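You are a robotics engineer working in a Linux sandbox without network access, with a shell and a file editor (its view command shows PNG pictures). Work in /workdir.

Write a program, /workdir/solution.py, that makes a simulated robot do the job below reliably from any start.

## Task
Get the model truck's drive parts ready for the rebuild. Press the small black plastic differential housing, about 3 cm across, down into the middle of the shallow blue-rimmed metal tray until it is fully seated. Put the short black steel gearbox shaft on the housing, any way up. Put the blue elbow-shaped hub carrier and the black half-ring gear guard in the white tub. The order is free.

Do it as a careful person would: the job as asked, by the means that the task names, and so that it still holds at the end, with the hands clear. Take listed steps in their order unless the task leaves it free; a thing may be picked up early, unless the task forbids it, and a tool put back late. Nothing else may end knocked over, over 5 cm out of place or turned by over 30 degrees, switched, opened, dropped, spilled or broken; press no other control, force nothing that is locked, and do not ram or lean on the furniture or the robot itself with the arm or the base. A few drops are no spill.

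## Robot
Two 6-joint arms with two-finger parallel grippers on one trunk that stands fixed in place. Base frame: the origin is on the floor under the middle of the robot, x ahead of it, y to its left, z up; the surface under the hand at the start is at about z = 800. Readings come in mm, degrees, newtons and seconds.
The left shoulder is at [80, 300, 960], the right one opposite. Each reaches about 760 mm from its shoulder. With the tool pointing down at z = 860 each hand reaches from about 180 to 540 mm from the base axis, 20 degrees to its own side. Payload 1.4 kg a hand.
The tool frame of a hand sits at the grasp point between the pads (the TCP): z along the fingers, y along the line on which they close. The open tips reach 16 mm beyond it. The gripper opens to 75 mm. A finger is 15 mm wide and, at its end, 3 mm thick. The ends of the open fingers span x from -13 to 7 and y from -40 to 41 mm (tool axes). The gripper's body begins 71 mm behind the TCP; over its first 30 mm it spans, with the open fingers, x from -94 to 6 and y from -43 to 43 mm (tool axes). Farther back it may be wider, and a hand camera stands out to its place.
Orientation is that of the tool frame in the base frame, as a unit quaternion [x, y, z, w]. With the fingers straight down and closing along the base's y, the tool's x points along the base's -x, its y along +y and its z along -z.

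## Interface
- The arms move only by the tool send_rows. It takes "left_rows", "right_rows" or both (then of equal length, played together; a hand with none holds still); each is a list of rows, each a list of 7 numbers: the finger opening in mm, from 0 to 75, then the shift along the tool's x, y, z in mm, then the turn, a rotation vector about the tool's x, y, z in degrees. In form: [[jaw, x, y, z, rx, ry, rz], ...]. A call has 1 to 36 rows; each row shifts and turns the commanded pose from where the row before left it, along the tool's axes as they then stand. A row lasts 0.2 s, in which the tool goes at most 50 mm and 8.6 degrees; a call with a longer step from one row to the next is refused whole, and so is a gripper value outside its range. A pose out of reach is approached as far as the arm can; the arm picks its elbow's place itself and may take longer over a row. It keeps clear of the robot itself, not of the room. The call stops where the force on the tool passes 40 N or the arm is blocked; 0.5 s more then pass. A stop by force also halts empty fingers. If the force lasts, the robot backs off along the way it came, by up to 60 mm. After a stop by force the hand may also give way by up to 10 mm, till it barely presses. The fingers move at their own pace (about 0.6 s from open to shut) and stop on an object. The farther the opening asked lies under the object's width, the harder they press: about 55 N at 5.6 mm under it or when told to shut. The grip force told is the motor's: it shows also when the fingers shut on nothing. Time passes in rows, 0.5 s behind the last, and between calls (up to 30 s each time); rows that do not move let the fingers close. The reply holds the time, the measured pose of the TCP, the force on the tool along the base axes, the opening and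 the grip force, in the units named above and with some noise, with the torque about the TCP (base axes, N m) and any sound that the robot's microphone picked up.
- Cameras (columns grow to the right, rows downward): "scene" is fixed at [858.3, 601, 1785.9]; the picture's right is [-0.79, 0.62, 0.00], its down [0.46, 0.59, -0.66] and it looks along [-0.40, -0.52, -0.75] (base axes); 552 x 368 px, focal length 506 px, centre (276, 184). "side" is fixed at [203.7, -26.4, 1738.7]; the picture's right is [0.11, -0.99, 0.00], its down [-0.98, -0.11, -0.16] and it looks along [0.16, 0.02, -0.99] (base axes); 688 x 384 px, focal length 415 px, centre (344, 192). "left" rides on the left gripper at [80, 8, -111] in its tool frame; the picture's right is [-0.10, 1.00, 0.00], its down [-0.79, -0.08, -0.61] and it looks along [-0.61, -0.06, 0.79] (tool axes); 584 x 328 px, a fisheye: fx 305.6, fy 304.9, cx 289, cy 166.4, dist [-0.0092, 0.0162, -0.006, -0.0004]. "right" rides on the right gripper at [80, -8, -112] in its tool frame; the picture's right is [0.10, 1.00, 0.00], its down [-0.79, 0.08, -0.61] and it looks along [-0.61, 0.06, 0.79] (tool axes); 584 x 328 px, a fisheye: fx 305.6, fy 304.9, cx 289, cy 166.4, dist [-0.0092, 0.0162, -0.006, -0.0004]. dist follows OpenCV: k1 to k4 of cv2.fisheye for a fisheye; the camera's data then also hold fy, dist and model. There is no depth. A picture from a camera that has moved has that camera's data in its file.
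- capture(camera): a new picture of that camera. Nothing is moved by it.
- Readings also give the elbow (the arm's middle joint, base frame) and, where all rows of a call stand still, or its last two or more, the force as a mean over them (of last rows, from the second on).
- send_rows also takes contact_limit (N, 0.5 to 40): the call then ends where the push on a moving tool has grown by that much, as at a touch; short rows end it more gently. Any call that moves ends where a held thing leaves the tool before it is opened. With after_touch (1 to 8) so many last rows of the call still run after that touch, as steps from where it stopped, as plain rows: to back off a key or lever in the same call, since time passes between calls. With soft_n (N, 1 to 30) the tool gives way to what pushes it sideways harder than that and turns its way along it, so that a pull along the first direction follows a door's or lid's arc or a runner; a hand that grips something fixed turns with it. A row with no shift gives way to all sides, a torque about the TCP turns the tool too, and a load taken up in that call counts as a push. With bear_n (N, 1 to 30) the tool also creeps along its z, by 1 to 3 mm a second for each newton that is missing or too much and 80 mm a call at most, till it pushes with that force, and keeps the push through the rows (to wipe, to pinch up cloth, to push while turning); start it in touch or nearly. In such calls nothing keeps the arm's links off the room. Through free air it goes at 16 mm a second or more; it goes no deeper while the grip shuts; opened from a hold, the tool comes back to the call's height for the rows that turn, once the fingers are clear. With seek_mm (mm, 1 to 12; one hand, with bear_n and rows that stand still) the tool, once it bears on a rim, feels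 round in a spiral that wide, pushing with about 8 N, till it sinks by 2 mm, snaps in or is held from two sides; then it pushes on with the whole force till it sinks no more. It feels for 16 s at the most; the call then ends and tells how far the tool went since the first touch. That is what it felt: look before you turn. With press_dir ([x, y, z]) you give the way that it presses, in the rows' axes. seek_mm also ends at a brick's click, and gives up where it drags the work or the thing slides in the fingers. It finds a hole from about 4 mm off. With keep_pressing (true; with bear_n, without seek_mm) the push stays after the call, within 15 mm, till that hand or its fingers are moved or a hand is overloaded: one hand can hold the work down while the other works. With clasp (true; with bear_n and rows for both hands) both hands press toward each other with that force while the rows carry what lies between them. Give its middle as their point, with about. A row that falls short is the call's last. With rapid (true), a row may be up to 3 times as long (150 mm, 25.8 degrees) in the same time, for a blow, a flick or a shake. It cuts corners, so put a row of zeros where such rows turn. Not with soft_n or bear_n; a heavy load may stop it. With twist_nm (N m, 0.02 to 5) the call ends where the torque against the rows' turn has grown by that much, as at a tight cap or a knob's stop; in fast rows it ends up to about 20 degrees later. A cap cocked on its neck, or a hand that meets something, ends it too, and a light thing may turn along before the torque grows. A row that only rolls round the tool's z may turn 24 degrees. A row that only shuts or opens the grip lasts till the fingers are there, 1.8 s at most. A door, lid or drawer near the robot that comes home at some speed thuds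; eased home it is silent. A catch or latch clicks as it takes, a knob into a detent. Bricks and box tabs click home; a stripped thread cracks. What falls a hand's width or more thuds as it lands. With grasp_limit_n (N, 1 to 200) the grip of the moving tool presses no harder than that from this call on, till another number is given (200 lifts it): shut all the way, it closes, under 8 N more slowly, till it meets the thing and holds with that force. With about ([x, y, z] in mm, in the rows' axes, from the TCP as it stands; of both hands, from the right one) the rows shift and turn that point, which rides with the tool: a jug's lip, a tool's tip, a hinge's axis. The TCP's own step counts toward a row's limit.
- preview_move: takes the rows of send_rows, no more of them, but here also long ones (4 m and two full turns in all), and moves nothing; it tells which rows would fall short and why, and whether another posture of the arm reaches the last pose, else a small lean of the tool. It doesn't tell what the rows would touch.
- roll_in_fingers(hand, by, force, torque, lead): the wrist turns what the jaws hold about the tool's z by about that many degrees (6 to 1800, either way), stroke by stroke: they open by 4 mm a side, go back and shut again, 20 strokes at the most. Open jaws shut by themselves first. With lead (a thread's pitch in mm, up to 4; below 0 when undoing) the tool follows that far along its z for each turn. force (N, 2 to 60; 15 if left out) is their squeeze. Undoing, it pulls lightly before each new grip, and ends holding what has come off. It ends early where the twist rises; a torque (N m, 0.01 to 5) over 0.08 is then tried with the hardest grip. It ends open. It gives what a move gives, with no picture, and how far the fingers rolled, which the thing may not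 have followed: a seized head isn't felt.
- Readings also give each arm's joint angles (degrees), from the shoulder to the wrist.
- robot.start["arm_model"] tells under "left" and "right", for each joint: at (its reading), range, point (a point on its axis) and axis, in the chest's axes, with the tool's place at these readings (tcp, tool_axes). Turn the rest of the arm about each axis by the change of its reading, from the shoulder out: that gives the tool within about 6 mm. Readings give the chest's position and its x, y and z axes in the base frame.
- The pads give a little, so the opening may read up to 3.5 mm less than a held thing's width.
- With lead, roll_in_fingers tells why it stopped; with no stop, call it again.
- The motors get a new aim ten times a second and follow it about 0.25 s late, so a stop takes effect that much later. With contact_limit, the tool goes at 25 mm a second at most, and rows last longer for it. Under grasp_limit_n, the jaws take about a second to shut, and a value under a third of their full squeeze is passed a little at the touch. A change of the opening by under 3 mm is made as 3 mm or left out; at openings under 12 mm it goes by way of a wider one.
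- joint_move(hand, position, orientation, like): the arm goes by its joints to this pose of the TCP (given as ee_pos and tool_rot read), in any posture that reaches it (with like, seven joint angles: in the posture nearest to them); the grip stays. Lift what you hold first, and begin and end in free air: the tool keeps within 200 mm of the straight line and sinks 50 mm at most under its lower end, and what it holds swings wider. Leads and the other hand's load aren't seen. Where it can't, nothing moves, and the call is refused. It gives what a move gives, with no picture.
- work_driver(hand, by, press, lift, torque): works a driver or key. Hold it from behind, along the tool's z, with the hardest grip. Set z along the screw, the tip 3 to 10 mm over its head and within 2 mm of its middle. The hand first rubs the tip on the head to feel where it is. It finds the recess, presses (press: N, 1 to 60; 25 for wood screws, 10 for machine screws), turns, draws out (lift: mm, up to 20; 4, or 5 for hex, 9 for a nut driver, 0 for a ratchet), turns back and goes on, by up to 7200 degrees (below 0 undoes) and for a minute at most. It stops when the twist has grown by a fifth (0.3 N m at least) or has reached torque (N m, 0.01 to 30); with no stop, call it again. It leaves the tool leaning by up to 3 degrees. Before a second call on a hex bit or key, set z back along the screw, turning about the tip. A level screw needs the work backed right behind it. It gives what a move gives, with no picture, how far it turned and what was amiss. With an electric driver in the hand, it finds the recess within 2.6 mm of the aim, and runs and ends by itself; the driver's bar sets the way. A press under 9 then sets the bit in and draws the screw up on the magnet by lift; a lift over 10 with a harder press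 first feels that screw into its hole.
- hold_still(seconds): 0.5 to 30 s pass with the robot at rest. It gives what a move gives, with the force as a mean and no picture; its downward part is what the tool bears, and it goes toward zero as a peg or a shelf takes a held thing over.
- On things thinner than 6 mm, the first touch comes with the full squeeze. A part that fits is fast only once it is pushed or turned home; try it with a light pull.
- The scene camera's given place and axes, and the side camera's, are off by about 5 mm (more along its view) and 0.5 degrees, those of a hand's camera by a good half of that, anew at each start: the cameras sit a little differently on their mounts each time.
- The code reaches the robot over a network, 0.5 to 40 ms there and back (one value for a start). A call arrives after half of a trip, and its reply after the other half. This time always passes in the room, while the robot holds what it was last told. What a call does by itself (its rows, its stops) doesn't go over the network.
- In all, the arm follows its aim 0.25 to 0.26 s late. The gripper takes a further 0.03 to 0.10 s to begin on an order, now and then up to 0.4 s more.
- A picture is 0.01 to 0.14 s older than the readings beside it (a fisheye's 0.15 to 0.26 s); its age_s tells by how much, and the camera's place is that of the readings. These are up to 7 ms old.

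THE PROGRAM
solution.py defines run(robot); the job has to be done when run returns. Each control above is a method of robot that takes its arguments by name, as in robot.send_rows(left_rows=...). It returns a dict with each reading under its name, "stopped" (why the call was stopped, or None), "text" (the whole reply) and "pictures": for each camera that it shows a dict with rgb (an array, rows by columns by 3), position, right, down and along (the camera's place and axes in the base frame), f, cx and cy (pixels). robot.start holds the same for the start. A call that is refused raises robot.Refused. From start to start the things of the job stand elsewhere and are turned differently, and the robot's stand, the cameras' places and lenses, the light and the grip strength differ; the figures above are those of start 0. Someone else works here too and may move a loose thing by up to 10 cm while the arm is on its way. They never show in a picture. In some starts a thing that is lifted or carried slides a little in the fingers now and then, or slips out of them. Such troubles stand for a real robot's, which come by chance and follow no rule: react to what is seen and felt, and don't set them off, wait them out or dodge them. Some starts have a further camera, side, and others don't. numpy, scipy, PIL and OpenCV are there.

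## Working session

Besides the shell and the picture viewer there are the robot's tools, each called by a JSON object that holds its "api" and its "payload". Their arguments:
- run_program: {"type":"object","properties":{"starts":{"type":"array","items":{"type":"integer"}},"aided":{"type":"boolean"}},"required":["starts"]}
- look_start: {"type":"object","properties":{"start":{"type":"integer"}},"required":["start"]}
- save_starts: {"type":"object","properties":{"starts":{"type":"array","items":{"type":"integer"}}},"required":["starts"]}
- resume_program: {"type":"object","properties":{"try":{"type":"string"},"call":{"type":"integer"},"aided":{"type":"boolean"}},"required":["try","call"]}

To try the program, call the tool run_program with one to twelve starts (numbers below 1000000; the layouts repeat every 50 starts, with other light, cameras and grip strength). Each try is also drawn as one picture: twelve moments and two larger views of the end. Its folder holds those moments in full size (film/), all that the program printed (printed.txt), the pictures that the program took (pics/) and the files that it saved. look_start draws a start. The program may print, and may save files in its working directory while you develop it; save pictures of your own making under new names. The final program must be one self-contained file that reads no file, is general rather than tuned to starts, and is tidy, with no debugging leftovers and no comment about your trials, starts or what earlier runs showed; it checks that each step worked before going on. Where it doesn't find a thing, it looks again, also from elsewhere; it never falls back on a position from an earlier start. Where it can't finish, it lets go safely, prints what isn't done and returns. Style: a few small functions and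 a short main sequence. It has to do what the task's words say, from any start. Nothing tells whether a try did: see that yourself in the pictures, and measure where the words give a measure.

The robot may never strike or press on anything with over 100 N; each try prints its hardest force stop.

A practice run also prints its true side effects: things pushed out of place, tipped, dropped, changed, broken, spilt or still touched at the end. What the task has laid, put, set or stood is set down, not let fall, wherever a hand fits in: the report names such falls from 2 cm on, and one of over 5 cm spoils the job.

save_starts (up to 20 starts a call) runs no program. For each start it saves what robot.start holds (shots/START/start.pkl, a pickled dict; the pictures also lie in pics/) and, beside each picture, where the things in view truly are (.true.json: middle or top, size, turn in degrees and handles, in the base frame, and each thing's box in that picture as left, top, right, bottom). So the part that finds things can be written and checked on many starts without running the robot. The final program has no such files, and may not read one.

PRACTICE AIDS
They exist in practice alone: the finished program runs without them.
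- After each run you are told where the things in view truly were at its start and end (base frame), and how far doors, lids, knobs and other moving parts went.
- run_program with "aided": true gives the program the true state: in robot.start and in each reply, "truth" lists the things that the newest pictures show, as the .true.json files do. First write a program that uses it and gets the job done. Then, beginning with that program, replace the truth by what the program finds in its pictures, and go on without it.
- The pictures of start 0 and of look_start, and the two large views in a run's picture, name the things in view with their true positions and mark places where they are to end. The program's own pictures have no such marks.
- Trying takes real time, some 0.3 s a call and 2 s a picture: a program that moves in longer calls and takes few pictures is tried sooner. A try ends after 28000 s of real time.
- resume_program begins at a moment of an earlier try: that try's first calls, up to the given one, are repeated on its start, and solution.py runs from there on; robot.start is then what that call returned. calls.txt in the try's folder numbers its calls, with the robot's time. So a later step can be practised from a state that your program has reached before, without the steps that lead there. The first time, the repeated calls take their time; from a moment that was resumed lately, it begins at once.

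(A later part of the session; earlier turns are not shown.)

```bash
cd /workdir; cat src/c_see.py
```

```text
# ---------------------------------------------------------------- pictures

def blur(image, sigma):
    return cv2.GaussianBlur(image, (0, 0), sigma)


def close_gaps(image, size):
    return cv2.morphologyEx(image, cv2.MORPH_CLOSE, np.ones((size, size)))


def wood_warmth(picture):
    """The ratio of red to blue that a camera gives the table, which fills most of its first picture."""
    red, _, blue = blur(picture['rgb'].astype(np.float32) + 1, 1.5).reshape(-1, 3).T
    warmth = (red / blue)[red > np.percentile(red, 40)]
    counts, edges = np.histogram(np.log(warmth), 24, (0.15, 1.1))
    return np.median(warmth[np.abs(np.log(warmth) - edges[counts.argmax()] - 0.02) < 0.1])


class View:
    """A hand camera's picture, with the camera's place and maps of what is not bare wood."""

    def __init__(self, arm, picture, clutter):
        self.picture, self.hand, self.q = picture, arm.hand, arm.q
        (self.at, self.axes), (p, R) = arm.camera(self.q), arm.pose()
        self.free = 1 - self.paint([piece @ R.T + p for piece in hand_pieces(arm.opening)], 3)
        self.held = {arm.load.name: compose(arm.stance()[:4], arm.load.pose)} if arm.load else {}
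        self.maps, self.clutter = self.colour_maps(arm.warmth), self.paint_dots(clutter, 9)

    def lens_curve(self, angle):
        return np.polyval([*self.picture['dist'][::-1], 1], np.minimum(angle ** 2, 1.5))

    def pixels(self, points):
        c, v = self.picture, (points - self.at) @ self.axes
        r = np.hypot(v[..., 0], v[..., 1]) + 1e-9
        angle = np.arctan2(r, v[..., 2])
        uv = v[..., :2] * (angle * self.lens_curve(angle) / r)[..., None]
        return (uv * [c['f'], c['fy']] + [c['cx'], c['cy']]).astype(np.float32)

    def rays(self, pixels):
        """Directions in the camera's own axes."""
        c = self.picture
        uv = (pixels - [c['cx'], c['cy']]) / [c['f'], c['fy']]
        r = np.hypot(*uv.T) + 1e-9
        angle = r / self.lens_curve(r / self.lens_curve(r))
        return np.c_[uv * (np.sin(angle) / r)[:, None], np.cos(angle)]

    def paint(self, pieces, border=0):
        mask = np.zeros(self.picture['rgb'].shape[:2], np.float32)
        for piece in pieces:
            if ((piece - self.at) @ self.axes[:, 2]).max() > 0:
                outline = self.pixels((piece[:, None] + piece).reshape(-1, 3) / 2)
                cv2.fillConvexPoly(mask, cv2.convexHull(outline.round().astype(np.int32)), 1)
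        return cv2.dilate(mask, np.ones((2 * border + 1,) * 2))

    def paint_dots(self, points, radius):
        mask = np.zeros_like(self.free)
        for (u, v), length in zip(self.pixels(points), np.linalg.norm(points - self.at, axis=1)):
            cv2.circle(mask, (int(u), int(v)), int(radius * self.picture['f'] / length), 1, -1)
        return mask

    def colour_maps(self, usual):
        rgb = self.picture['rgb'].astype(np.float32) + 1
        red, blue, soft = rgb[..., 0], rgb[..., 2], blur(rgb, 1.5)
        warmth, grey = soft[..., 0] / soft[..., 2], usual / 1.45
        wood = np.median(soft[(np.abs(warmth / usual - 1) < 0.1) & (soft[..., 0] > 60)], axis=0)
        bare = (np.abs(warmth * wood[2] / wood[0] - 1) < 0.18) & (soft[..., 0] > 0.45 * wood[0])
        bare = cv2.erode(bare.astype(np.float32), np.ones((5, 5)))[..., None]
        ground = (blur(rgb * bare, 6) + 0.01 * wood) / (blur(bare, 6)[..., None] + 0.01)
        tint = 3 * red - 2 * blue * ground[..., 0] / ground[..., 2]
        unlike_wood = ramp(tint / blur(red, 0.8), 0.7, 0.15)
        blueness = ramp((blue * grey - 1.3 * red) / wood[0], 0.05, 0.25)
        return {'cover': np.maximum(ramp(red / ground[..., 0], 0.78, 0.3), unlike_wood),
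                'blue': blueness, 'light': rgb.max(2),
                'white': unlike_wood * (1 - blueness) * ramp(blue / wood[2], 0.6, 1.0),
                'black': unlike_wood * (1 - blueness) * ramp(red / ground[..., 0], 0.65, 0.45)}

    def evidence(self, name, things):
        """Where the picture could show this thing, how far each pixel counts, and where it has the thing's colour."""
        others = {other: pose for other, pose in {**things, **self.held}.items() if other != name}
        seen = self.maps['white' if name == 'tub' else 'cover'].copy()
        screens = [piece for other, pose in others.items() for piece in placed(SCREENS[other], pose)]
        free = self.free * (1 - self.paint(screens, 2))
        if name == 'tub':
            free *= 1 - self.maps['black']
        elif name == 'carrier':
            seen *= np.maximum(1 - self.clutter, close_gaps(self.maps['blue'], 15))
        elif name != 'tray':
            free *= 1 - self.clutter * seen
        if 'tray' in others:
            inside = self.paint(placed(TRAY_MOUTH, others['tray'])) > 0
            if (inside * free).sum() > 50:
                light = self.maps['light'] / np.median(self.maps['light'][inside * free > 0])
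                unlike_floor = np.maximum(ramp(light, 0.7, 0.45), ramp(light, 1.3, 1.6)) * (1 - self.maps['blue']) * inside
                seen[inside] = close_gaps(unlike_floor, 5)[inside]
            free *= np.maximum(inside * (name != 'shaft'), 1 - self.paint(placed(OUTLINES['tray'], others['tray']), 2))
        return np.dstack([seen, free, self.maps[COLOURS.get(name, ['cover'])[0]]])

    def evidence_in_tub(self, name, tub):
        """The same for a thing in the tub, where shadows are dark too: it is blue, or far darker than what is around it."""
        mouth = cv2.erode(self.paint(placed(OUTLINES['tub'], tub)), np.ones((31, 31))) * self.free
        light, blue = blur(self.maps['light'], 0.8), close_gaps(self.maps['blue'], 7)
        near_blue = cv2.dilate(blue, np.ones((9, 9)))
        black = ramp(light / close_gaps(light, 41), 0.45, 0.3) * (1 - near_blue)
        seen, hidden = (blue, black) if name == 'carrier' else (black, near_blue)
        return np.dstack([seen, mouth * (1 - hidden), seen]).astype(np.float32)

    def sample(self, image, points):
        return cv2.remap(image, self.pixels(points), None, cv2.INTER_LINEAR)


class Patch:
    """An undistorted cut-out of a view's evidence around a point."""

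    def __init__(self, view, evidence, centre, radius):
        length = np.linalg.norm(centre - view.at)
        along = (centre - view.at) / length
        right = np.cross(view.axes[:, 1], along)
        right /= np.linalg.norm(right)
        self.at, self.axes = view.at, np.c_[right, np.cross(along, right), along]
        self.f = min(view.picture['f'], 45 * length / radius)
        self.half = int(radius * self.f / length)
        v, u = np.mgrid[-self.half:self.half + 1, -self.half:self.half + 1] / self.f
        self.points = view.at + np.dstack([u, v, np.ones_like(u)]) @ self.axes.T
        self.seen, self.free, self.colour = np.moveaxis(view.sample(evidence, self.points), -1, 0)

    def draw(self, pieces):
        size = 2 * self.half + 1
        image = np.zeros((4 * size, 4 * size), np.uint8)
        for piece in pieces:
            v = (piece - self.at) @ self.axes
            uv = (v[:, :2] / np.maximum(v[:, 2:], 10) * self.f + self.half) * 4 + 1.5
            cv2.fillConvexPoly(image, cv2.convexHull((uv * 16).astype(np.int32)), 255, shift=4)
        return blur(cv2.resize(image, (size, size), interpolation=cv2.INTER_AREA).astype(np.float32) / 255, 0.9)

    def compare(self, name, pose):
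        """How badly the thing's outline and colour match at this pose, and how much of the outline is in sight."""
        drawn = self.draw(placed(OUTLINES[name], pose))
        near = cv2.dilate(drawn, np.ones((self.half // 4 | 1,) * 2))
        error = (drawn - self.seen) ** 2 * self.free
        areas = [((part * self.free).sum() + 1, part) for part in (drawn, near - drawn)]
        outline = sum((error * part).sum() / area for area, part in areas)
        colour = (drawn * self.free * self.colour).sum() / areas[0][0]
        in_sight = min(area / (part.sum() + 3) for area, part in areas)
        return outline + 0.3 * (ramp(colour, COLOURS[name][1], 0) + ramp(in_sight, 0.45, 0.25)), in_sight


def patches(shown, name, pose, count, least=0.45):
    """Cut-outs from the nearest views that have the thing in sight; shown pairs views with their evidence."""
    centre, chosen = np.vstack(placed(OUTLINES[name], pose)).mean(0), []
    for view, evidence in sorted(shown, key=lambda pair: np.linalg.norm(pair[0].at - centre)):
        patch = Patch(view, evidence, centre, RADIUS[name] * 1.2 + 8)
        if patch.compare(name, pose)[1] > least:
            chosen.append(patch)
        if len(chosen) == count:
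            break
    return chosen


def mismatch(cutouts, name, pose):
    return np.mean([patch.compare(name, pose)[0] for patch in cutouts]) + 0.1 / len(cutouts) if cutouts else 1.0


def fit(cutouts, name, start, spread=(10, 10, 0.01, 30)):
    """The pose at which the thing's outline matches the cut-outs best; spread tells how freely it may leave the start."""
    def misfit(change):
        pieces = placed(OUTLINES[name], start + change)
        return np.concatenate([((p.draw(pieces) - p.seen) * p.free).ravel() for p in cutouts] + [change / spread])
    change, spread = np.zeros(len(start)), [*spread, *[0.01 if name == 'housing' else 4] * 2][:len(start)]
    nudges = np.diag([0.4, 0.4, 0.4, 1.5, 1.5, 1.5][:len(start)])
    for _ in range(12):
        J = np.array([(misfit(change + d) - misfit(change - d)) / (2 * d.sum()) for d in nudges])
        step = np.linalg.solve(J @ J.T, -J @ misfit(change))
        change += 1.3 * step
        if np.abs(step).max() < 0.1:
            break
    return start + change


def best_turn(cutouts, name, spot, tumble=()):
    """The thing's best mismatch and pose on a spot, whichever way it is turned."""
    middle, score = np.r_[BLOB_MIDDLE.get(name, (0, 0)), 0, 0], lambda pose: mismatch(cutouts, name, pose)
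    for sectors in (1,) if name == 'tub' else (1, 6):
        aside = [-7, 0, 7] if tumble and sectors == 1 else [0]
        turned = compose(spot + grid(aside, aside, [0], range(0, 360, 360 if name == 'tub' else 20)), [*-middle, *tumble])
        pose = min((fit(cutouts, name, min(sector, key=score)) for sector in np.split(turned, sectors)), key=score)
        spot = compose(pose, middle)
    return score(pose) * (1.2 if tumble else 1), pose


def mosaic(shown, points):
    """The evidence of all views at these points, nearer views counting more."""
    total, weights = np.zeros((3, *points.shape[:-1]), np.float32), 1e-3
    for view, evidence in shown:
        values = np.moveaxis(view.sample(evidence, points), -1, 0)
        weight = values[1] * (300 / np.linalg.norm(points - view.at, axis=-1)) ** 4
        total, weights = total + weight * values, weights + weight
    return total / weights


def search(shown, name, tumbles, floor=TABLE, leeway=0):
    """Looks all over the work area for a thing, upright or tumbled in one of these ways. Gives its pose, or None."""
    height = np.vstack(OUTLINES[name])[:, 2].mean()
    points = grid(np.arange(140, 720, 3), np.arange(-360, 360, 3), [floor + height]).reshape(-1, 240, 3)
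    (seen, _, colour), size = mosaic(shown, points), RADIUS[name] / 9
    blobs = (blur(seen, size) - 1.3 * blur(seen, 2.5 * size)) * np.sqrt(blur(colour, 2.5 * size))
    peaks = (blobs == cv2.dilate(blobs, np.ones((9, 9)))) & (blobs > 0.003) & (np.abs(points[..., 1]) < 340)
    score, pose = MATCH[name] + leeway, None
    for spot in [np.array([x, y, floor, 0]) for x, y, _ in points[peaks][np.argsort(-blobs[peaks])[:8]]]:
        if score > 0.15:
            cutouts = patches(shown, name, spot, 4)
            matches = [best_turn(cutouts, name, spot)]
            matches += [best_turn(cutouts, name, spot, tumble) for tumble in tumbles if matches[0][0] < 0.6]
            score, pose = min((score, pose), *matches, key=lambda pair: pair[0])
    TRACE('search', name, score, pose)
    return pose if pose is None else fit(patches(shown, name, pose, 6), name, pose)


def refit(views, name, start, things):
    """A thing's pose near the start by these views, and how badly the last of them matches; None if it is out of sight.

    One hand's views also give the height at which that hand will find the thing.
    """
    cutouts = [patches([(view, view.evidence(name, things))], name, start, 1, 0.25) for view in views]
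    one_hand = len({view.hand for view in views}) == 1
    pose = fit(sum(cutouts, []), name, start, (5, 5, 0.4 if one_hand and name != 'tub' else 0.01, 15))
    TRACE('refit', name, start, pose, mismatch(cutouts[-1], name, pose), len(views))
    return pose, mismatch(cutouts[-1], name, pose) if cutouts[-1] else None


def changes(before, after, things):
    """Where the tray looks different in a view than in an earlier one from about the same place."""
    then, now = (refit([view], 'tray', things['tray'], things)[0] for view in (before, after))
    rgb = after.picture['rgb'].astype(np.float32)
    ways = after.rays(grid(*map(range, rgb.shape[:2]))[:, ::-1]).reshape(rgb.shape) @ after.axes.T
    at_rim = after.at + ways * (now[Z] + 12 - after.at[Z]) / np.minimum(ways[..., Z:], -0.01)
    local = (at_rim - now[:3]) @ turn(Z, now[3])
    earlier = before.sample(before.picture['rgb'].astype(np.float32), placed([local], then)[0])
    change, near = np.log((blur(rgb, 1.3) + 15) / (blur(earlier, 1.3) + 15)), (np.abs(local[..., :2]) < [50, 40]).all(-1)
    return ramp(np.abs(change - np.median(change[near], 0)).max(-1), 0.18, 0.4) * near


def shaft_in_tray(views, changed, things):
    """The pose of the shaft that explains the changes in the views: on the housing, or else beside it; or None."""
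    seat = compose(things['housing'], SHAFT_SEAT)
    masks = [view.paint(placed(OUTLINES['shaft'], seat), 3) for view in views]
    on_seat = np.mean([(change * (2 * mask - 1)).sum() / mask.sum() for change, mask in zip(changed, masks)])
    poses = compose(things['tray'], grid(range(-26, 27, 2), range(-14, 15, 2), [TRAY_FLOOR], range(0, 180, 15), [0], [0]))
    axes = compose(poses[:, None], grid(range(-14, 15, 2), [0], [5], [0]))[..., :3]
    beside = np.mean([view.sample(blur(change, 2), axes).mean(1) for view, change in zip(views, changed)], 0)
    beside *= distance(axes, edge_points(placed(OUTLINES['housing'], things['housing']))).min(1) > 3
    TRACE('shaft', on_seat, beside.max(), poses[beside.argmax()])
    if on_seat > 0.06:
        return seat
    return poses[beside.argmax()] if beside.max() > 0.35 else None


BLOB_MIDDLE = {'shaft': (-7, 0), 'guard': (-4, 6), 'carrier': (-4, 0)}
COLOURS = {'tub': ('white', 0.5), 'tray': ('blue', 0.1), 'carrier': ('blue', 0.3), 'guard': ('black', 0.22),
           'housing': ('black', 0.15), 'shaft': ('black', 0.06)}
MATCH = {'tub': 0.3, 'tray': 0.25, 'carrier': 0.3, 'guard': 0.35, 'housing': 0.3, 'shaft': 0.3}


# ---------------------------------------------------------------- calibration

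# Likely errors of an arm: its joints' zeros, its place, its camera's turn and place; and those of a single reading.
PRIOR = np.repeat([0.3, 4, 2, 0.3, 2.5], 3)
JITTER = np.array([0.07, 0.03, 0.03, 0.05, 0.1, 0.05])
OPEN_TIPS = np.array([[4.6, 39.4, 13.3], [4.6, -39.4, 13.3]])


def feature_pairs(views):
    """Features seen in two views: the numbers of both views, and the rays from both."""
    sift, features, pairs = cv2.SIFT_create(contrastThreshold=0.02), [], []
    for view in views:
        grey = (255 * (cv2.cvtColor(view.picture['rgb'], cv2.COLOR_RGB2GRAY) / 255) ** 0.7).astype(np.uint8)
        keys, marks = sift.detectAndCompute(grey, cv2.erode(view.free.astype(np.uint8), np.ones((15, 15))))
        features.append((view.rays(np.array([key.pt for key in keys]) - 0.25), np.sqrt(marks / marks.sum(1, keepdims=True))))
    for a, (rays_a, marks_a) in enumerate(features):
        for b, (rays_b, marks_b) in enumerate(features[:a]):
            likeness = marks_a @ marks_b.T
            best, (second, first) = likeness.argmax(1), np.partition(likeness, -2, 1)[:, -2:].T
            good = (1 - first < 0.56 * (1 - second)) & (likeness.argmax(0)[best] == np.arange(len(best)))
            pairs.append(np.c_[np.tile([a, b], (good.sum(), 1)), rays_a[good], rays_b[best[good]]])
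    return np.vstack(pairs)


def fingertip_rays(arm, views):
    """The directions in which an arm's camera sees its open fingertips: they stay covered in all its pictures."""
    covered = np.percentile([view.maps['cover'] for view in views], 20, axis=0) > 0.5
    pixels = np.argwhere(cv2.morphologyEx(covered.astype(np.uint8), cv2.MORPH_OPEN, np.ones((3, 3))))[:, ::-1]
    view = views[0]
    tips = [np.average(pixels, 0, (np.hypot(*(pixels - near).T) < 25) * np.exp((near[1] - pixels[:, 1]) / 3))
            for near in view.pixels(view.at + (OPEN_TIPS - arm.lens) @ arm.lens_axes @ view.axes.T)]
    return view.rays(np.array(tips))


def crossing(pairs, at, axes):
    """The angle by which the two rays of each pair miss each other, and the point where they come closest."""
    a, b = pairs[:, :2].astype(int).T
    u, v, base = apply(axes[a], pairs[:, 2:5]), apply(axes[b], pairs[:, 5:]), at[b] - at[a]
    m, n, normal = np.cross(base, u), np.cross(base, v), np.cross(u, v)
    miss = np.degrees((m * v).sum(1) / np.sqrt((m * m + n * n).sum(1)))
    return miss, at[a] + u * ((n * normal).sum(1) / ((normal * normal).sum(1) + 1e-9))[:, None]


def sightings(views, things):
    """The things as single views show them: the numbers of the view and of the thing, and the ray to its foot."""
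    rows = []
    for k, (name, pose) in enumerate(things.items()):
        for i, view in enumerate(views):
            cutouts = patches([(view, view.evidence(name, things))], name, pose, 1, 0.75)
            ray = (fit(cutouts, name, pose, (10, 10, 0.01, 0.01))[:3] - view.at) @ view.axes
            if np.linalg.norm(ray) < 450 and mismatch(cutouts, name, [*view.at + view.axes @ ray, pose[3]]) < 0.35:
                rows.append([i, k, *ray / np.linalg.norm(ray)])
    return np.reshape(rows, (-1, 5))


def scatter(sights, at, axes):
    """How far each ray to a thing's foot passes from the point on the table where all rays to that foot meet."""
    i, k = sights[:, :2].astype(int).T
    ways = apply(axes[i], sights[:, 2:])
    lengths = (TABLE - at[i, 2]) / ways[:, 2]
    weights = (k[:, None] == k) * (ways[:, 2] / lengths) ** 2
    feet = weights @ (at[i] + ways * lengths[:, None]) / weights.sum(1, keepdims=True)
    return np.cross(ways, feet - at[i]).ravel()


def calibrate(arms, views, pairs, things):
    """Finds the arms' errors that make the views agree with each other; roughly at first, finely once things are known."""
    readings, sights, shared = np.array([view.q for view in views]), sightings(views, things), len(arms) * len(PRIOR)
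    owned = [np.array([view.hand == arm.hand for view in views]) for arm in arms]
    tips = np.vstack([fingertip_rays(arm, [view for view in views if view.hand == arm.hand]) for arm in arms])

    def cameras(unknowns):
        q = readings + np.resize(unknowns[shared:], readings.shape) * JITTER
        at, axes = np.zeros((len(views), 3)), np.zeros((len(views), 3, 3))
        for arm, own, errors in zip(arms, owned, unknowns[:shared].reshape(len(arms), -1)):
            arm.correct(errors * PRIOR)
            at[own], axes[own] = arm.camera(q[own])
        return at, axes

    def cost(unknowns, scale):
        at, axes = cameras(unknowns)
        ways = np.vstack([(OPEN_TIPS - arm.lens) @ arm.lens_axes for arm in arms])
        at_tips = np.cross(tips, ways / np.linalg.norm(ways, axis=1, keepdims=True)).ravel()
        miss = np.r_[crossing(pairs, at, axes)[0] / scale, scatter(sights, at, axes) / (4 * scale),
                     np.tile(at_tips / 0.002, 8)]
        return np.r_[np.sign(miss) * np.sqrt(2 * np.log1p(miss ** 2 / 2)), unknowns]

    unknowns = np.concatenate([arm.errors / PRIOR for arm in arms])
    for scale in (0.25,) if things else (2, 0.7, 0.25):
        unknowns = least_squares(cost, unknowns, args=(scale,), method='lm', ftol=1e-4).x
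    pairs = pairs[np.abs(crossing(pairs, *cameras(unknowns))[0]) < 0.5]
    unknowns = least_squares(cost, np.r_[unknowns, np.zeros(readings.size)], args=(0.08,), method='lm', ftol=1e-3).x
    at, axes = cameras(unknowns)
    for i, view in enumerate(views):
        view.at, view.axes = at[i], axes[i]
    miss, points = crossing(pairs, at, axes)
    TRACE('calibrate', unknowns[:shared].reshape(2, -1) * PRIOR, len(sights))
    return points[np.abs(miss) < 0.15]
```

```bash
cd /workdir; cat src/d_plan.py
```

```text
# ---------------------------------------------------------------- planning

def grasps(*rows):
    """Rows of the fingertips' x, y, z and heading in the thing's frame and its width there, each also turned round."""
    return np.array([(x, y, z, heading + flip, width) for x, y, z, heading, width in rows for flip in (0, 180)], float)


GRASPS = {'carrier': grasps((-3, 1, 8, 0, 31), (-7, 13, 8, 90, 24)),
          'guard': grasps(*[(*arc(19.6, 4.5, -5.7, [angle])[0], 13, angle + 90, 4) for angle in range(20, 200, 40)]),
          'housing': np.array([(4, 1.5, 4.5, 0, 14.3), (0, 1.5, 4.5, 180, 14.3)]),
          'shaft': grasps((-8, 0, 5, 0, 8.8))}
BASES = {'carrier': 'tub', 'guard': 'tub', 'housing': 'tray', 'shaft': 'housing'}
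TILTS = np.array([0, 10, 20, 27, 34, 40, 45, 49])
ROLLING_TILTS = np.r_[-26, -18, -10, TILTS]
PLAY_TO_TAKE, PLAY_TO_LEAVE, HOVER = 16, 8, 70
Load = namedtuple('Load', 'name pose tilt width')


def grasps_for(name, tumble):
    """A thing's usual grasps, or if it has tumbled, grasps across its middle; the housing's ends let it be rolled."""
    if not len(tumble):
        return GRASPS[name]
    if name == 'shaft':
        return grasps(*[(2, aside, 4, 0, 0) for aside in (-4, 0, 4)])
    points, rows = np.vstack(placed(OUTLINES[name], np.r_[0, 0, 0, 0, tumble])), []
    for heading in (0, 90) if name == 'housing' else range(0, 180, 15):
        low, high = np.percentile(points @ turn(Z, heading), [0, 100], axis=0)
        x, y, z = turn(Z, heading) @ (low + high) / 2
        rows.append((x, y, min(z - 2, 10), heading, high[Y] - low[Y]))
    return grasps(*sorted(rows, key=lambda row: row[4])[:5])


def clearance(stances, opening, points):
    """How far the hand stays from the points, and its camera from the table, at each stance."""
    gaps = []
    for chunk in np.array_split(stances, len(stances) // 200 + 1):
        p, R = pointing(chunk)
        v = np.moveaxis((points - p[:, None]) @ R, -1, 0)
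        back, thick = (np.interp(v[Z], FINGER[:, 0], column) for column in FINGER.T[1:])
        beyond = [[np.maximum(0.7 * (back - v[X]), v[X] - 6), 0.9 * (np.abs(v[Y]) - opening / 2 - thick),
                   np.abs(v[Z] + 26) - 42]]
        beyond += [[np.maximum(low[i] - v[i], v[i] - high[i]) for i in range(3)] for low, high in BOXES]
        beyond = np.array(beyond, np.float32)
        gap = np.linalg.norm(np.maximum(beyond, 0), axis=1) + np.minimum(beyond.max(1), 0)
        gaps.append(np.minimum(gap.min((0, 2), initial=50), (p + R @ CAMERA_CHIN)[:, Z] - TABLE))
    return np.concatenate(gaps)


def stances_for(poses, grasp, tilts):
    tips = compose(np.atleast_2d(poses), grasp[:4])
    return np.c_[np.repeat(tips, np.size(tilts), 0), np.tile(tilts, len(tips))]


def effort(scene, arm, name, poses, holds, tilts, play):
    """What it costs the arm to hold the thing at each pose, by each grasp, at each tilt; infinite where it can't."""
    points, costs = scene.obstacles(name), []
    points = points[distance(points, poses) < 60 + 2 * (points[:, 2] - TABLE)]
    for grasp in holds:
        stances = stances_for(poses, grasp, tilts)
        margin = np.minimum(arm.margin(stances, grasp[4] + play), arm.margin(arm.raised(stances, HOVER)) + 3)
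        gap = np.full(len(stances), -np.inf)
        gap[margin > 0] = clearance(stances[margin > 0], grasp[4] + play, points)
        cost = 11 * np.exp(-np.maximum(margin, 0) / 7) + 12 * np.exp(-np.maximum(gap, -5) / 4) + (stances[:, 4] / 35) ** 2
        costs.append(np.where(gap > -5, cost, np.inf).reshape(len(poses), -1))
    return np.stack(costs, 1)


def effort_to_take(scene, arm, name, holds, tilts):
    failures = [[4 * scene.failures[arm.hand, *grasp]] for grasp in holds]
    return effort(scene, arm, name, scene.things[name][None], holds, tilts, PLAY_TO_TAKE) + failures


def is_hemmed_in(scene, name, limit=20):
    holds = grasps_for(name, scene.tumble(name))
    return all(effort_to_take(scene, arm, name, holds, TILTS).min() > limit for arm in scene.arms)


def tub_places(scene, name):
    """Poses in the tub, best on its floor and beside what is already there, and a cost for each."""
    outline = edge_points(placed(OUTLINES[name], np.r_[0, 0, 0, 0, scene.tumble(name)])) * [1, 1, 0]
    poses = grid(range(-30, 31, 6), range(-30, 31, 6), [TUB_FLOOR], range(0, 360, 20))
    feet = poses[:, None, :3] + outline @ turn(Z, poses[:, 3]).transpose(0, 2, 1)
    inside = np.hypot(feet[..., 0], feet[..., 1]).max(1) < TUB_FLOOR_RADIUS - 2
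    poses, feet = poses[inside], feet[inside]
    costs = 2 * ramp(np.hypot(*feet.mean(1)[:, :2].T), 25, 0)
    for other, pose in scene.stowed.items():
        on_top = distance(feet, edge_points(placed(OUTLINES[other], pose))).min(1) < 2
        poses[on_top, 2] += 6
        costs = 3.0 * on_top
    drops = ((2, 0), (8, 1), (15, 3), (28, 15), (40, 30))
    return np.vstack([poses + [0, 0, drop, 0] for drop, _ in drops]), np.concatenate([costs + cost for _, cost in drops])


def end_places(scene, name):
    """Poses in which the thing may end, relative to its base, and a cost for each."""
    if name == 'housing':
        return grid([0], [0], [TRAY_FLOOR], range(0, 360, 10)), 0
    return (SHAFT_SEAT[None], 0) if name == 'shaft' else tub_places(scene, name)


def free_places(scene, name):
    """Poses on bare table, well away from other things, from which the thing can be taken anew."""
    spots = grid(range(280, 480, 20), range(-160, 161, 20), [TABLE], [0])
    room = distance(spots, scene.obstacles(name))
    spots = spots[np.argsort(np.hypot(spots[:, 0] - 380, spots[:, 1]) / 8 - np.minimum(room, 70))[:4]]
    return (spots[:, None] + grid([0], [0], [0], range(0, 360, 15))).reshape(-1, 4)


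def cheapest(options, name):
    cost, *choice = min(options, key=lambda option: option[0])
    TRACE('plan', name, cost, *choice)
    if np.isinf(cost):
        raise DeadEnd(f'the {name} cannot be brought to the {BASES[name]}')
    return choice


def plan(scene, name, aside_only=False):
    """The arm, grasp and tilt for the thing's next move, and its base and place: where it ends, or the table on the way."""
    base, spots, options = BASES[name], free_places(scene, name), []
    ends, penalty = end_places(scene, name)

    def reach(arm, holds, tilts):
        aside = effort(scene, arm, name, spots, holds, tilts, PLAY_TO_TAKE)
        if aside_only:
            return aside + np.inf, aside
        home = effort(scene, arm, name, compose(scene.things[base], ends), holds, tilts, PLAY_TO_LEAVE)
        return home + np.reshape(penalty, (-1, 1, 1)), aside

    usual = grasps_for(name, scene.tumble(name))
    tables = {arm: reach(arm, usual, TILTS) for arm in scene.arms}
    onward = np.min([(aside + (0 if aside_only else home.min(0))).min((1, 2)) for home, aside in tables.values()], 0)
    onward += 3 * (1 + scene.detours[name])
    for arm in [arm for arm in scene.arms if arm.load] or scene.arms:
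        if arm.load:
            holds, tilts, taking = np.r_[relative(np.zeros(4), arm.load.pose), arm.load.width][None], [arm.load.tilt], 0
            home, aside = reach(arm, holds, tilts)
        else:
            holds, tilts, taking, (home, aside) = usual, TILTS, effort_to_take(scene, arm, name, usual, TILTS), tables[arm]
        for target, places, costs in ((base, ends, home), (None, spots, aside + onward[:, None, None])):
            i, j, k = np.unravel_index((costs + taking).argmin(), costs.shape)
            options.append(((costs + taking).min(), arm, holds[j], tilts[k], target, places[i]))
    return cheapest(options, name)


def plan_rescue(scene, name):
    """The arm, grasp and tilt to take a tumbled thing with, and the tilt that sets it down as nearly upright as can be."""
    holds, spots, options = grasps_for(name, scene.tumble(name)), free_places(scene, name), []
    heading, tipping = np.radians(holds[:, 3, None, None]), ROLLING_TILTS - ROLLING_TILTS[:, None]
    off_upright = np.hypot(wrap(scene.tumble(name)[0] + np.sin(heading) * tipping), np.cos(heading) * tipping)
    for arm in scene.arms:
        taking = effort_to_take(scene, arm, name, holds, ROLLING_TILTS)[0]
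        leaving = effort(scene, arm, name, spots, holds, ROLLING_TILTS, PLAY_TO_LEAVE).min(0)
        costs = taking[:, :, None] + leaving[:, None] + 0.3 * off_upright
        j, k, m = np.unravel_index(costs.argmin(), costs.shape)
        options.append((costs.min(), arm, holds[j], ROLLING_TILTS[k], ROLLING_TILTS[m]))
    return cheapest(options, name)


def facing(arm, spot):
    """A pose over a spot that faces away from the arm's shoulder."""
    x, y = spot[:2] - shoulder(arm.hand)[:2]
    return np.r_[spot[:2], TABLE + 105, np.degrees(np.arctan2(y, x))]


def vantage(arm, spot):
    """The stance from which the arm's camera looks down on a spot most steeply."""
    leans = (0, 13), (10, 32), (18, 50), (25, 70), (30, 90), (30, 120), (30, 150), (30, 200)
    stances = np.array([[*compose(facing(arm, spot), [-back, 0, 0, 0]), tilt] for tilt, back in leans])
    return stances[np.argmax(np.minimum(arm.margin(stances), 10))]


def overlook(arm, spot, side):
    """A stance with the hand turned to one side, which takes its camera as nearly over a spot as can be."""
    stances = compose(facing(arm, spot), grid(range(0, -200, -10), [0], [0], [97 * side, 85 * side], [-8]))
    return stances[np.argmax(np.minimum(arm.margin(stances), 5))]
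```

```bash
cd /workdir; cat src/e_job.py
```

```text
# ---------------------------------------------------------------- finding things

# Stances of the left hand; the right hand's are their mirror images.
PARKED = np.array([290, 390, 940, 20, 0])
SURVEY = np.array([(330, 230, 967, -30, 0), (230, 100, 957, -50, -5), (300, -10, 937, -15, 5), (420, -40, 937, 10, 20),
                   (500, 40, 937, -40, 20), (480, 160, 947, -90, 10), (380, 130, 917, -130, 5), (350, 50, 910, -75, 25),
                   (430, 80, 910, -25, 35), (400, 100, 910, 40, 10), (450, 150, 927, 0, 10), (300, 150, 910, 10, 20)])


def mirrored(arm, stance):
    return stance * [1, SIDE[arm.hand], 1, SIDE[arm.hand], 1]


class Scene:
    """The arms, and what is known about the table."""

    def __init__(self, robot):
        self.arms = [Arm(robot, hand) for hand in SIDE]
        self.things, self.stowed, self.handled, self.clutter = {}, {}, set(), np.zeros((0, 3))
        self.seatings, self.seated_views, self.failures, self.detours = 0, {}, Counter(), Counter()

    def loads(self):
        return {arm.load.name: arm.load.pose for arm in self.arms if arm.load}

    def tumble(self, name):
        return {**self.things, **self.loads()}[name][4:]

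    def obstacles(self, name=None):
        pieces = [placed(SOLIDS[other], pose) for other, pose in self.things.items() if other != name]
        if 'tub' in self.things:
            pieces += [placed(SOLIDS[other], compose(self.things['tub'], pose)) for other, pose in self.stowed.items()]
        return np.vstack([self.clutter, *map(edge_points, pieces)])

    def missing(self):
        return [name for name in OUTLINES if name not in [*self.things, *self.stowed, *self.loads()]]

    def holder(self, name):
        """The tray or the tub, if the thing lies in it."""
        for holder, reach in (('tray', [34, 24]), ('tub', 42)):
            if name in BASES and holder in self.things:
                if (np.abs(relative(self.things[name], self.things[holder])[:2]) < reach).all():
                    return holder

    def note_rest(self, name, base, pose):
        """Notes where a thing has been set down; a tumbled one, or the shaft on the housing, has to be seen first."""
        self.seatings += base == 'tray'
        self.detours[name] += base is None
        if base == 'tub':
            self.stowed[name] = relative(pose, self.things[base])
        elif len(pose) == 4 and base != 'housing':
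            self.things[name] = pose


def glide(scene, arm, stance):
    """Takes the hand to a stance by the lowest way that clears everything."""
    arm.recover()
    start, points = arm.stance(), scene.obstacles()
    for height in range(int(TABLE + 45), 950, 15):
        corners = [arm.raised(end, max(height - end[2], 0)) for end in (start, stance)]
        route = arm.route(corners)
        route = route[route[:, 2] > height - 3]
        under = points[distance(points, route) < 55] if len(route) else points[:0]
        headroom = route[:, 2].min(initial=height) - under[:, 2].max(initial=0)
        if clearance(route, 40, points).min(initial=50) > 18 and headroom > 28:
            break
    arm.go([*corners, stance], still=3)


def park(scene, arm):
    if np.linalg.norm((arm.stance() - mirrored(arm, PARKED))[:3]) > 30:
        glide(scene, arm, mirrored(arm, PARKED))


def travel(scene, arm, stance):
    park(scene, scene.arms[arm is scene.arms[0]])
    glide(scene, arm, stance)


def look_from(scene, arm, stance):
    travel(scene, arm, stance)
    if not arm.load and arm.jaw < 75:
        arm.grip(75)
    return arm.look(scene.clutter)


def find_missing(scene, views):
    """Searches the views for all missing things; those that have been held may have tumbled."""
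    for name in scene.missing():
        shown = [(view, view.evidence(name, scene.things)) for view in views]
        pose = search(shown, name, TUMBLES.get(name, []) if name in scene.handled else [])
        if pose is not None:
            scene.things[name] = pose
            pose[Z] += TRAY_FLOOR * (scene.holder(name) == 'tray')


def map_clutter(scene, views, points):
    """Notes what else covers the table, and the points that rise above it there."""
    shown = [(view, view.evidence('clutter', scene.things)) for view in views]
    cells = grid(range(150, 830, 8), range(-420, 420, 8), [TABLE])
    cells = cells[mosaic(shown, cells[None])[0][0] > 0.7] + 6 * UP
    points = points[(points[:, 2] > TABLE + 12) & (points[:, 2] < TABLE + 200) & (points[:, 0] > 450)]
    points = points[(distance(points, cells) < 6) & (cKDTree(points).query(points, 3)[0][:, 2] < 12)]
    known = scene.obstacles()
    scene.clutter = np.vstack([part[distance(part, known) > 10] for part in (cells, points)])


def survey(scene):
    """Looks over the table with both hands, calibrates the arms, and finds the things."""
    views = [look_from(scene, arm, mirrored(arm, stance)) for arm in scene.arms for stance in SURVEY]
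    pairs = feature_pairs(views)
    for _ in range(2):
        points, scene.things = calibrate(scene.arms, views, pairs, scene.things), {}
        find_missing(scene, views)
    look_again(scene, OUTLINES, lookouts(scene))
    map_clutter(scene, views, points)
    TRACE('survey', scene)


def lookouts(scene):
    """Rounds of stances to look from: around the hand that is at work, then all over the table."""
    arms = sorted(scene.arms, key=lambda arm: arm.stance()[2])
    rounds = [(arm, [vantage(arm, arms[0].stance()[:2] + [0, side]) for side in (-35, 35)]) for arm in arms]
    return rounds + [(arm, mirrored(arm, SURVEY[first::2])) for first in (1, 0) for arm in arms[::1 - 2 * first]]


def look_again(scene, names, rounds):
    """Looks from more and more places, till it has found the things. Gives those that stay missing."""
    views = []
    for arm, stances in rounds:
        if set(names) & set(scene.missing()):
            views += [look_from(scene, arm, stance) for stance in stances]
            find_missing(scene, views)
    return [name for name in names if name in scene.missing()]


def locate(scene, name, views):
    """Corrects a thing's pose by new pictures. What lies in it goes with it."""
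    old, moved = scene.things[name], [other for other in scene.things if name in (other, scene.holder(other))]
    new, badness = refit(views, name, old, scene.things)
    if badness is None:
        return
    poses = {other: compose(new, relative(scene.things.pop(other), old)) for other in moved}
    if badness > 0.6 or np.linalg.norm((new - old)[:2]) > 10:
        raise Setback(f'the {name} is not where it was')
    scene.things.update(poses, **{name: new})


def inspect(scene, arm, name):
    """Looks down on a thing with this hand and then the other, and corrects its pose."""
    arms = sorted(scene.arms, key=lambda other: other is not arm)
    views = [look_from(scene, other, vantage(other, scene.things[name])) for other in arms]
    locate(scene, name, views)
    return views


# ---------------------------------------------------------------- the job

GRIP_FORCE, PRESS_FORCE = 14, 28
STAGES, OVER_TUB = (HOVER, 30, 18, 10), 95
# The press takes the housing down, and a little the way that the fingers lean.
BEFORE_PRESS = np.array([-1.6, 0, 2, 0])


def approach(scene, arm, guide, target, heights):
    """Comes down on a stance in stages; at each, a look at the guiding thing corrects the target."""
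    views = []
    travel(scene, arm, arm.raised(target(), heights[0] + 15))
    for height in heights:
        arm.go(arm.raised(target(), height), step=max(height / 8, 1), still=1)
        if guide:
            views.append(arm.look(scene.clutter))
            locate(scene, guide, views)
    if heights[-1] > 10:
        arm.go(arm.raised(target(), 10), step=8)


def let_go(arm, width):
    bottom, arm.load = arm.stance(), None
    arm.grip(min(width + PLAY_TO_LEAVE, 75))
    arm.go(arm.raised(bottom, 20), step=2.5)


def close_on(arm, name, pose, grasp):
    """Shuts the fingers on a thing and checks the hold. Gives the thing's pose in the hand."""
    spot, tumble = compose(pose, grasp[:4]), pose[4:]
    ahead = relative(arm.stance()[:4], spot)[X]
    arm.grip(0, grasp_limit_n=GRIP_FORCE)
    above, exacting = arm.stance()[Z] - spot[Z], BASES[name] != 'tub' and not len(tumble)
    TRACE('gripped', arm, name, grasp, ahead, above)
    if arm.opening < SHUT or above > 5 or exacting and (above > 3.5 or abs(arm.opening - grasp[4]) > 4):
        let_go(arm, grasp[4] + 8)
        raise Setback(f'missed the {name}')
    return np.r_[relative(np.zeros(4), grasp[:4]) - [ahead, 0, above, 0], tumble]


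def pick(scene, name, arm, grasp, tilt):
    """Takes a thing up from the table, the tray or the tub."""
    def target():
        return stances_for(scene.things[name], grasp, tilt)[0]

    holder, delicate = scene.holder(name), BASES[name] != 'tub'
    arm.jaw = min(grasp[4] + PLAY_TO_TAKE, 75)
    scene.failures[arm.hand, *grasp] += 1
    heights = [OVER_TUB - TUB_FLOOR] if holder == 'tub' else STAGES[:4 if delicate else 2]
    approach(scene, arm, holder or name, target, heights)
    scene.handled.add(name)
    arm.land(target(), *((2.5, 2.5) if delicate else (4, 3)))
    arm.steady()
    pose = close_on(arm, name, scene.things.pop(name), grasp)
    arm.load = Load(name, pose, tilt, max(arm.opening, grasp[4]))
    if holder == 'tray':
        scene.seated_views = {}
    arm.go(arm.raised(arm.stance(), OVER_TUB if holder == 'tub' else 30), step=8, still=1)
    TRACE('lifted', arm)
    scene.failures.clear()


def place(scene, arm, base, pose):
    """Sets the load down at a pose that is given relative to a base, or to the room if there is none."""
    load = arm.load

    def end():
        return compose(scene.things[base], pose) if base else pose

    def target():
        stance = stances_for(end(), relative(np.zeros(4), load.pose), load.tilt)[0]
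        return np.r_[compose(stance[:4], BEFORE_PRESS), load.tilt] if base == 'tray' else stance

    if base == 'tub':
        locate(scene, base, [look_from(scene, arm, vantage(arm, scene.things[base]))])
        approach(scene, arm, base, target, [OVER_TUB - pose[Z]])
        arm.land(target(), 4, 4)
    else:
        approach(scene, arm, 'tray' if base == 'housing' else base, target, STAGES if base else STAGES[1:2])
        arm.land(target(), 1.3 if base else 6, 1.5 if base == 'housing' else 3)
    TRACE('placed', arm, load.name)
    if base == 'tray':
        arm.press(PRESS_FORCE)
    rest = compose(arm.stance()[:4], load.pose)
    rest[Z] = TABLE + TUB_FLOOR if base == 'tub' else end()[Z]
    scene.note_rest(load.name, base, rest)
    let_go(arm, load.width)
    if base == 'tub':
        arm.go(arm.raised(target(), OVER_TUB - pose[Z]), step=15)
    TRACE('released', arm, load.name)


def look_into_tub(scene, name):
    """Two steep views with their evidence of the thing in the tub, or none if its colour does not show there."""
    arm = min(scene.arms, key=lambda arm: np.linalg.norm(shoulder(arm.hand) - scene.things['tub'][:3]))
    views = [look_from(scene, arm, overlook(arm, scene.things['tub'], side)) for side in (1, -1)]
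    locate(scene, 'tub', views)
    shown = [(view, view.evidence_in_tub(name, scene.things['tub'])) for view in views]
    TRACE('in tub', name, sum(evidence.prod(-1).sum() for _, evidence in shown))
    return shown if sum(evidence.prod(-1).sum() for _, evidence in shown) > 250 else []


def check_tub(scene, name):
    if not look_into_tub(scene, name):
        del scene.stowed[name]


def find_in_tub(scene, name):
    """What has fallen into the tub is to be taken up and set down properly; where no hand gets at it, it stays."""
    shown = look_into_tub(scene, name)
    if shown:
        scene.detours[name] += 1
        pose = scene.things[name] = search(shown, name, TUMBLES[name], TABLE + TUB_FLOOR, leeway=0.1)
        if pose is None or scene.detours[name] > 4 or is_hemmed_in(scene, name, 40):
            del scene.things[name]
            scene.stowed[name] = np.array([0, 0, TUB_FLOOR, 0])


def check_housing(scene, arm):
    views = inspect(scene, arm, 'tray')
    scene.seated_views = {view.hand: view for view in views}
    locate(scene, 'housing', views)


def check_shaft(scene, arm):
    """Finds the shaft by how the tray has changed since the housing was seated."""
    views = inspect(scene, arm, 'tray')
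    pose = shaft_in_tray(views, [changes(scene.seated_views[view.hand], view, scene.things) for view in views], scene.things)
    if pose is not None:
        scene.things['shaft'] = pose


def is_done(scene, name):
    if BASES[name] == 'tub':
        return name in scene.stowed
    if name not in scene.things or BASES[name] not in scene.things or len(scene.tumble(name)):
        return False
    x, y, z, _ = relative(scene.things[name], scene.things[BASES[name]])
    return scene.seated_views and np.hypot(x, y) < 3 + min(scene.seatings, 4) if name == 'housing' else z > 7


def find(scene, name):
    """Makes sure that the thing and its base are known. What has been lost may lie in the tub or the tray."""
    base, rounds = BASES[name], lookouts(scene)
    if not look_again(scene, [base], rounds) and base == 'tub' and name in scene.handled and name in scene.missing():
        find_in_tub(scene, name)
    if look_again(scene, (name, base), rounds) == ['shaft']:
        check_shaft(scene, scene.arms[0])
    for lost in {name, base} & set(scene.missing()):
        raise DeadEnd(f'cannot see the {lost}')


def rescue(scene, name):
    """Puts a tumbled housing or a fallen shaft on bare table, and rolls the housing towards upright on the way."""
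    if not scene.loads():
        arm, grasp, tilt, new_tilt = plan_rescue(scene, name)
        pick(scene, name, arm, grasp, tilt)
        arm.load = arm.load._replace(tilt=new_tilt)
    put_aside(scene)


def advance(scene, name):
    """Brings the thing one move nearer to its place, and checks how it has come to lie."""
    find(scene, name)
    if is_done(scene, name):
        return
    if not scene.loads() and not len(scene.tumble(name)) and is_hemmed_in(scene, name):
        scene.things[name] = np.r_[scene.things[name], 0, 0]
    if BASES[name] != 'tub' and len(scene.tumble(name)):
        return rescue(scene, name)
    if not scene.loads():
        pick(scene, name, *plan(scene, name)[:3])
    arm, _, _, base, pose = plan(scene, name)
    place(scene, arm, base, pose)
    if base == 'tub':
        check_tub(scene, name)
    elif base == 'tray':
        check_housing(scene, arm)
    elif base == 'housing':
        check_shaft(scene, arm)


def put_aside(scene):
    for arm in scene.arms:
        if arm.load:
            place(scene, arm, None, plan(scene, arm.load.name, aside_only=True)[-1])


def withdraw(scene):
    for arm in scene.arms:
        park(scene, arm)


def attempt(scene, step, *details):
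    """Runs a step with both arms in a known state. Gives what set it back, or None."""
    try:
        for arm in scene.arms:
            arm.recover()
        step(scene, *details)
    except Exception as setback:
        TRACE('setback', setback)
        print(setback)
        return setback


def insist(scene, step):
    """Tries a step up to three times, and tells whether it worked."""
    return not all(attempt(scene, step) for _ in range(3))


def work_on(scene, name):
    """Moves a thing on till it is in its place or out of sight or reach, and ends with empty hands."""
    for _ in range(6):
        if is_done(scene, name) or name == 'shaft' and not is_done(scene, 'housing'):
            break
        if isinstance(attempt(scene, advance, name), DeadEnd):
            scene.things.pop(name, None)
            break
    insist(scene, put_aside)


def run(robot):
    scene = Scene(robot)
    if insist(scene, survey):
        for name in 3 * ('guard', 'carrier', 'housing', 'shaft'):
            work_on(scene, name)
    insist(scene, withdraw)
    for name in BASES:
        print(f'The {name} is', 'in its place.' if is_done(scene, name) else 'NOT in its place.')
```

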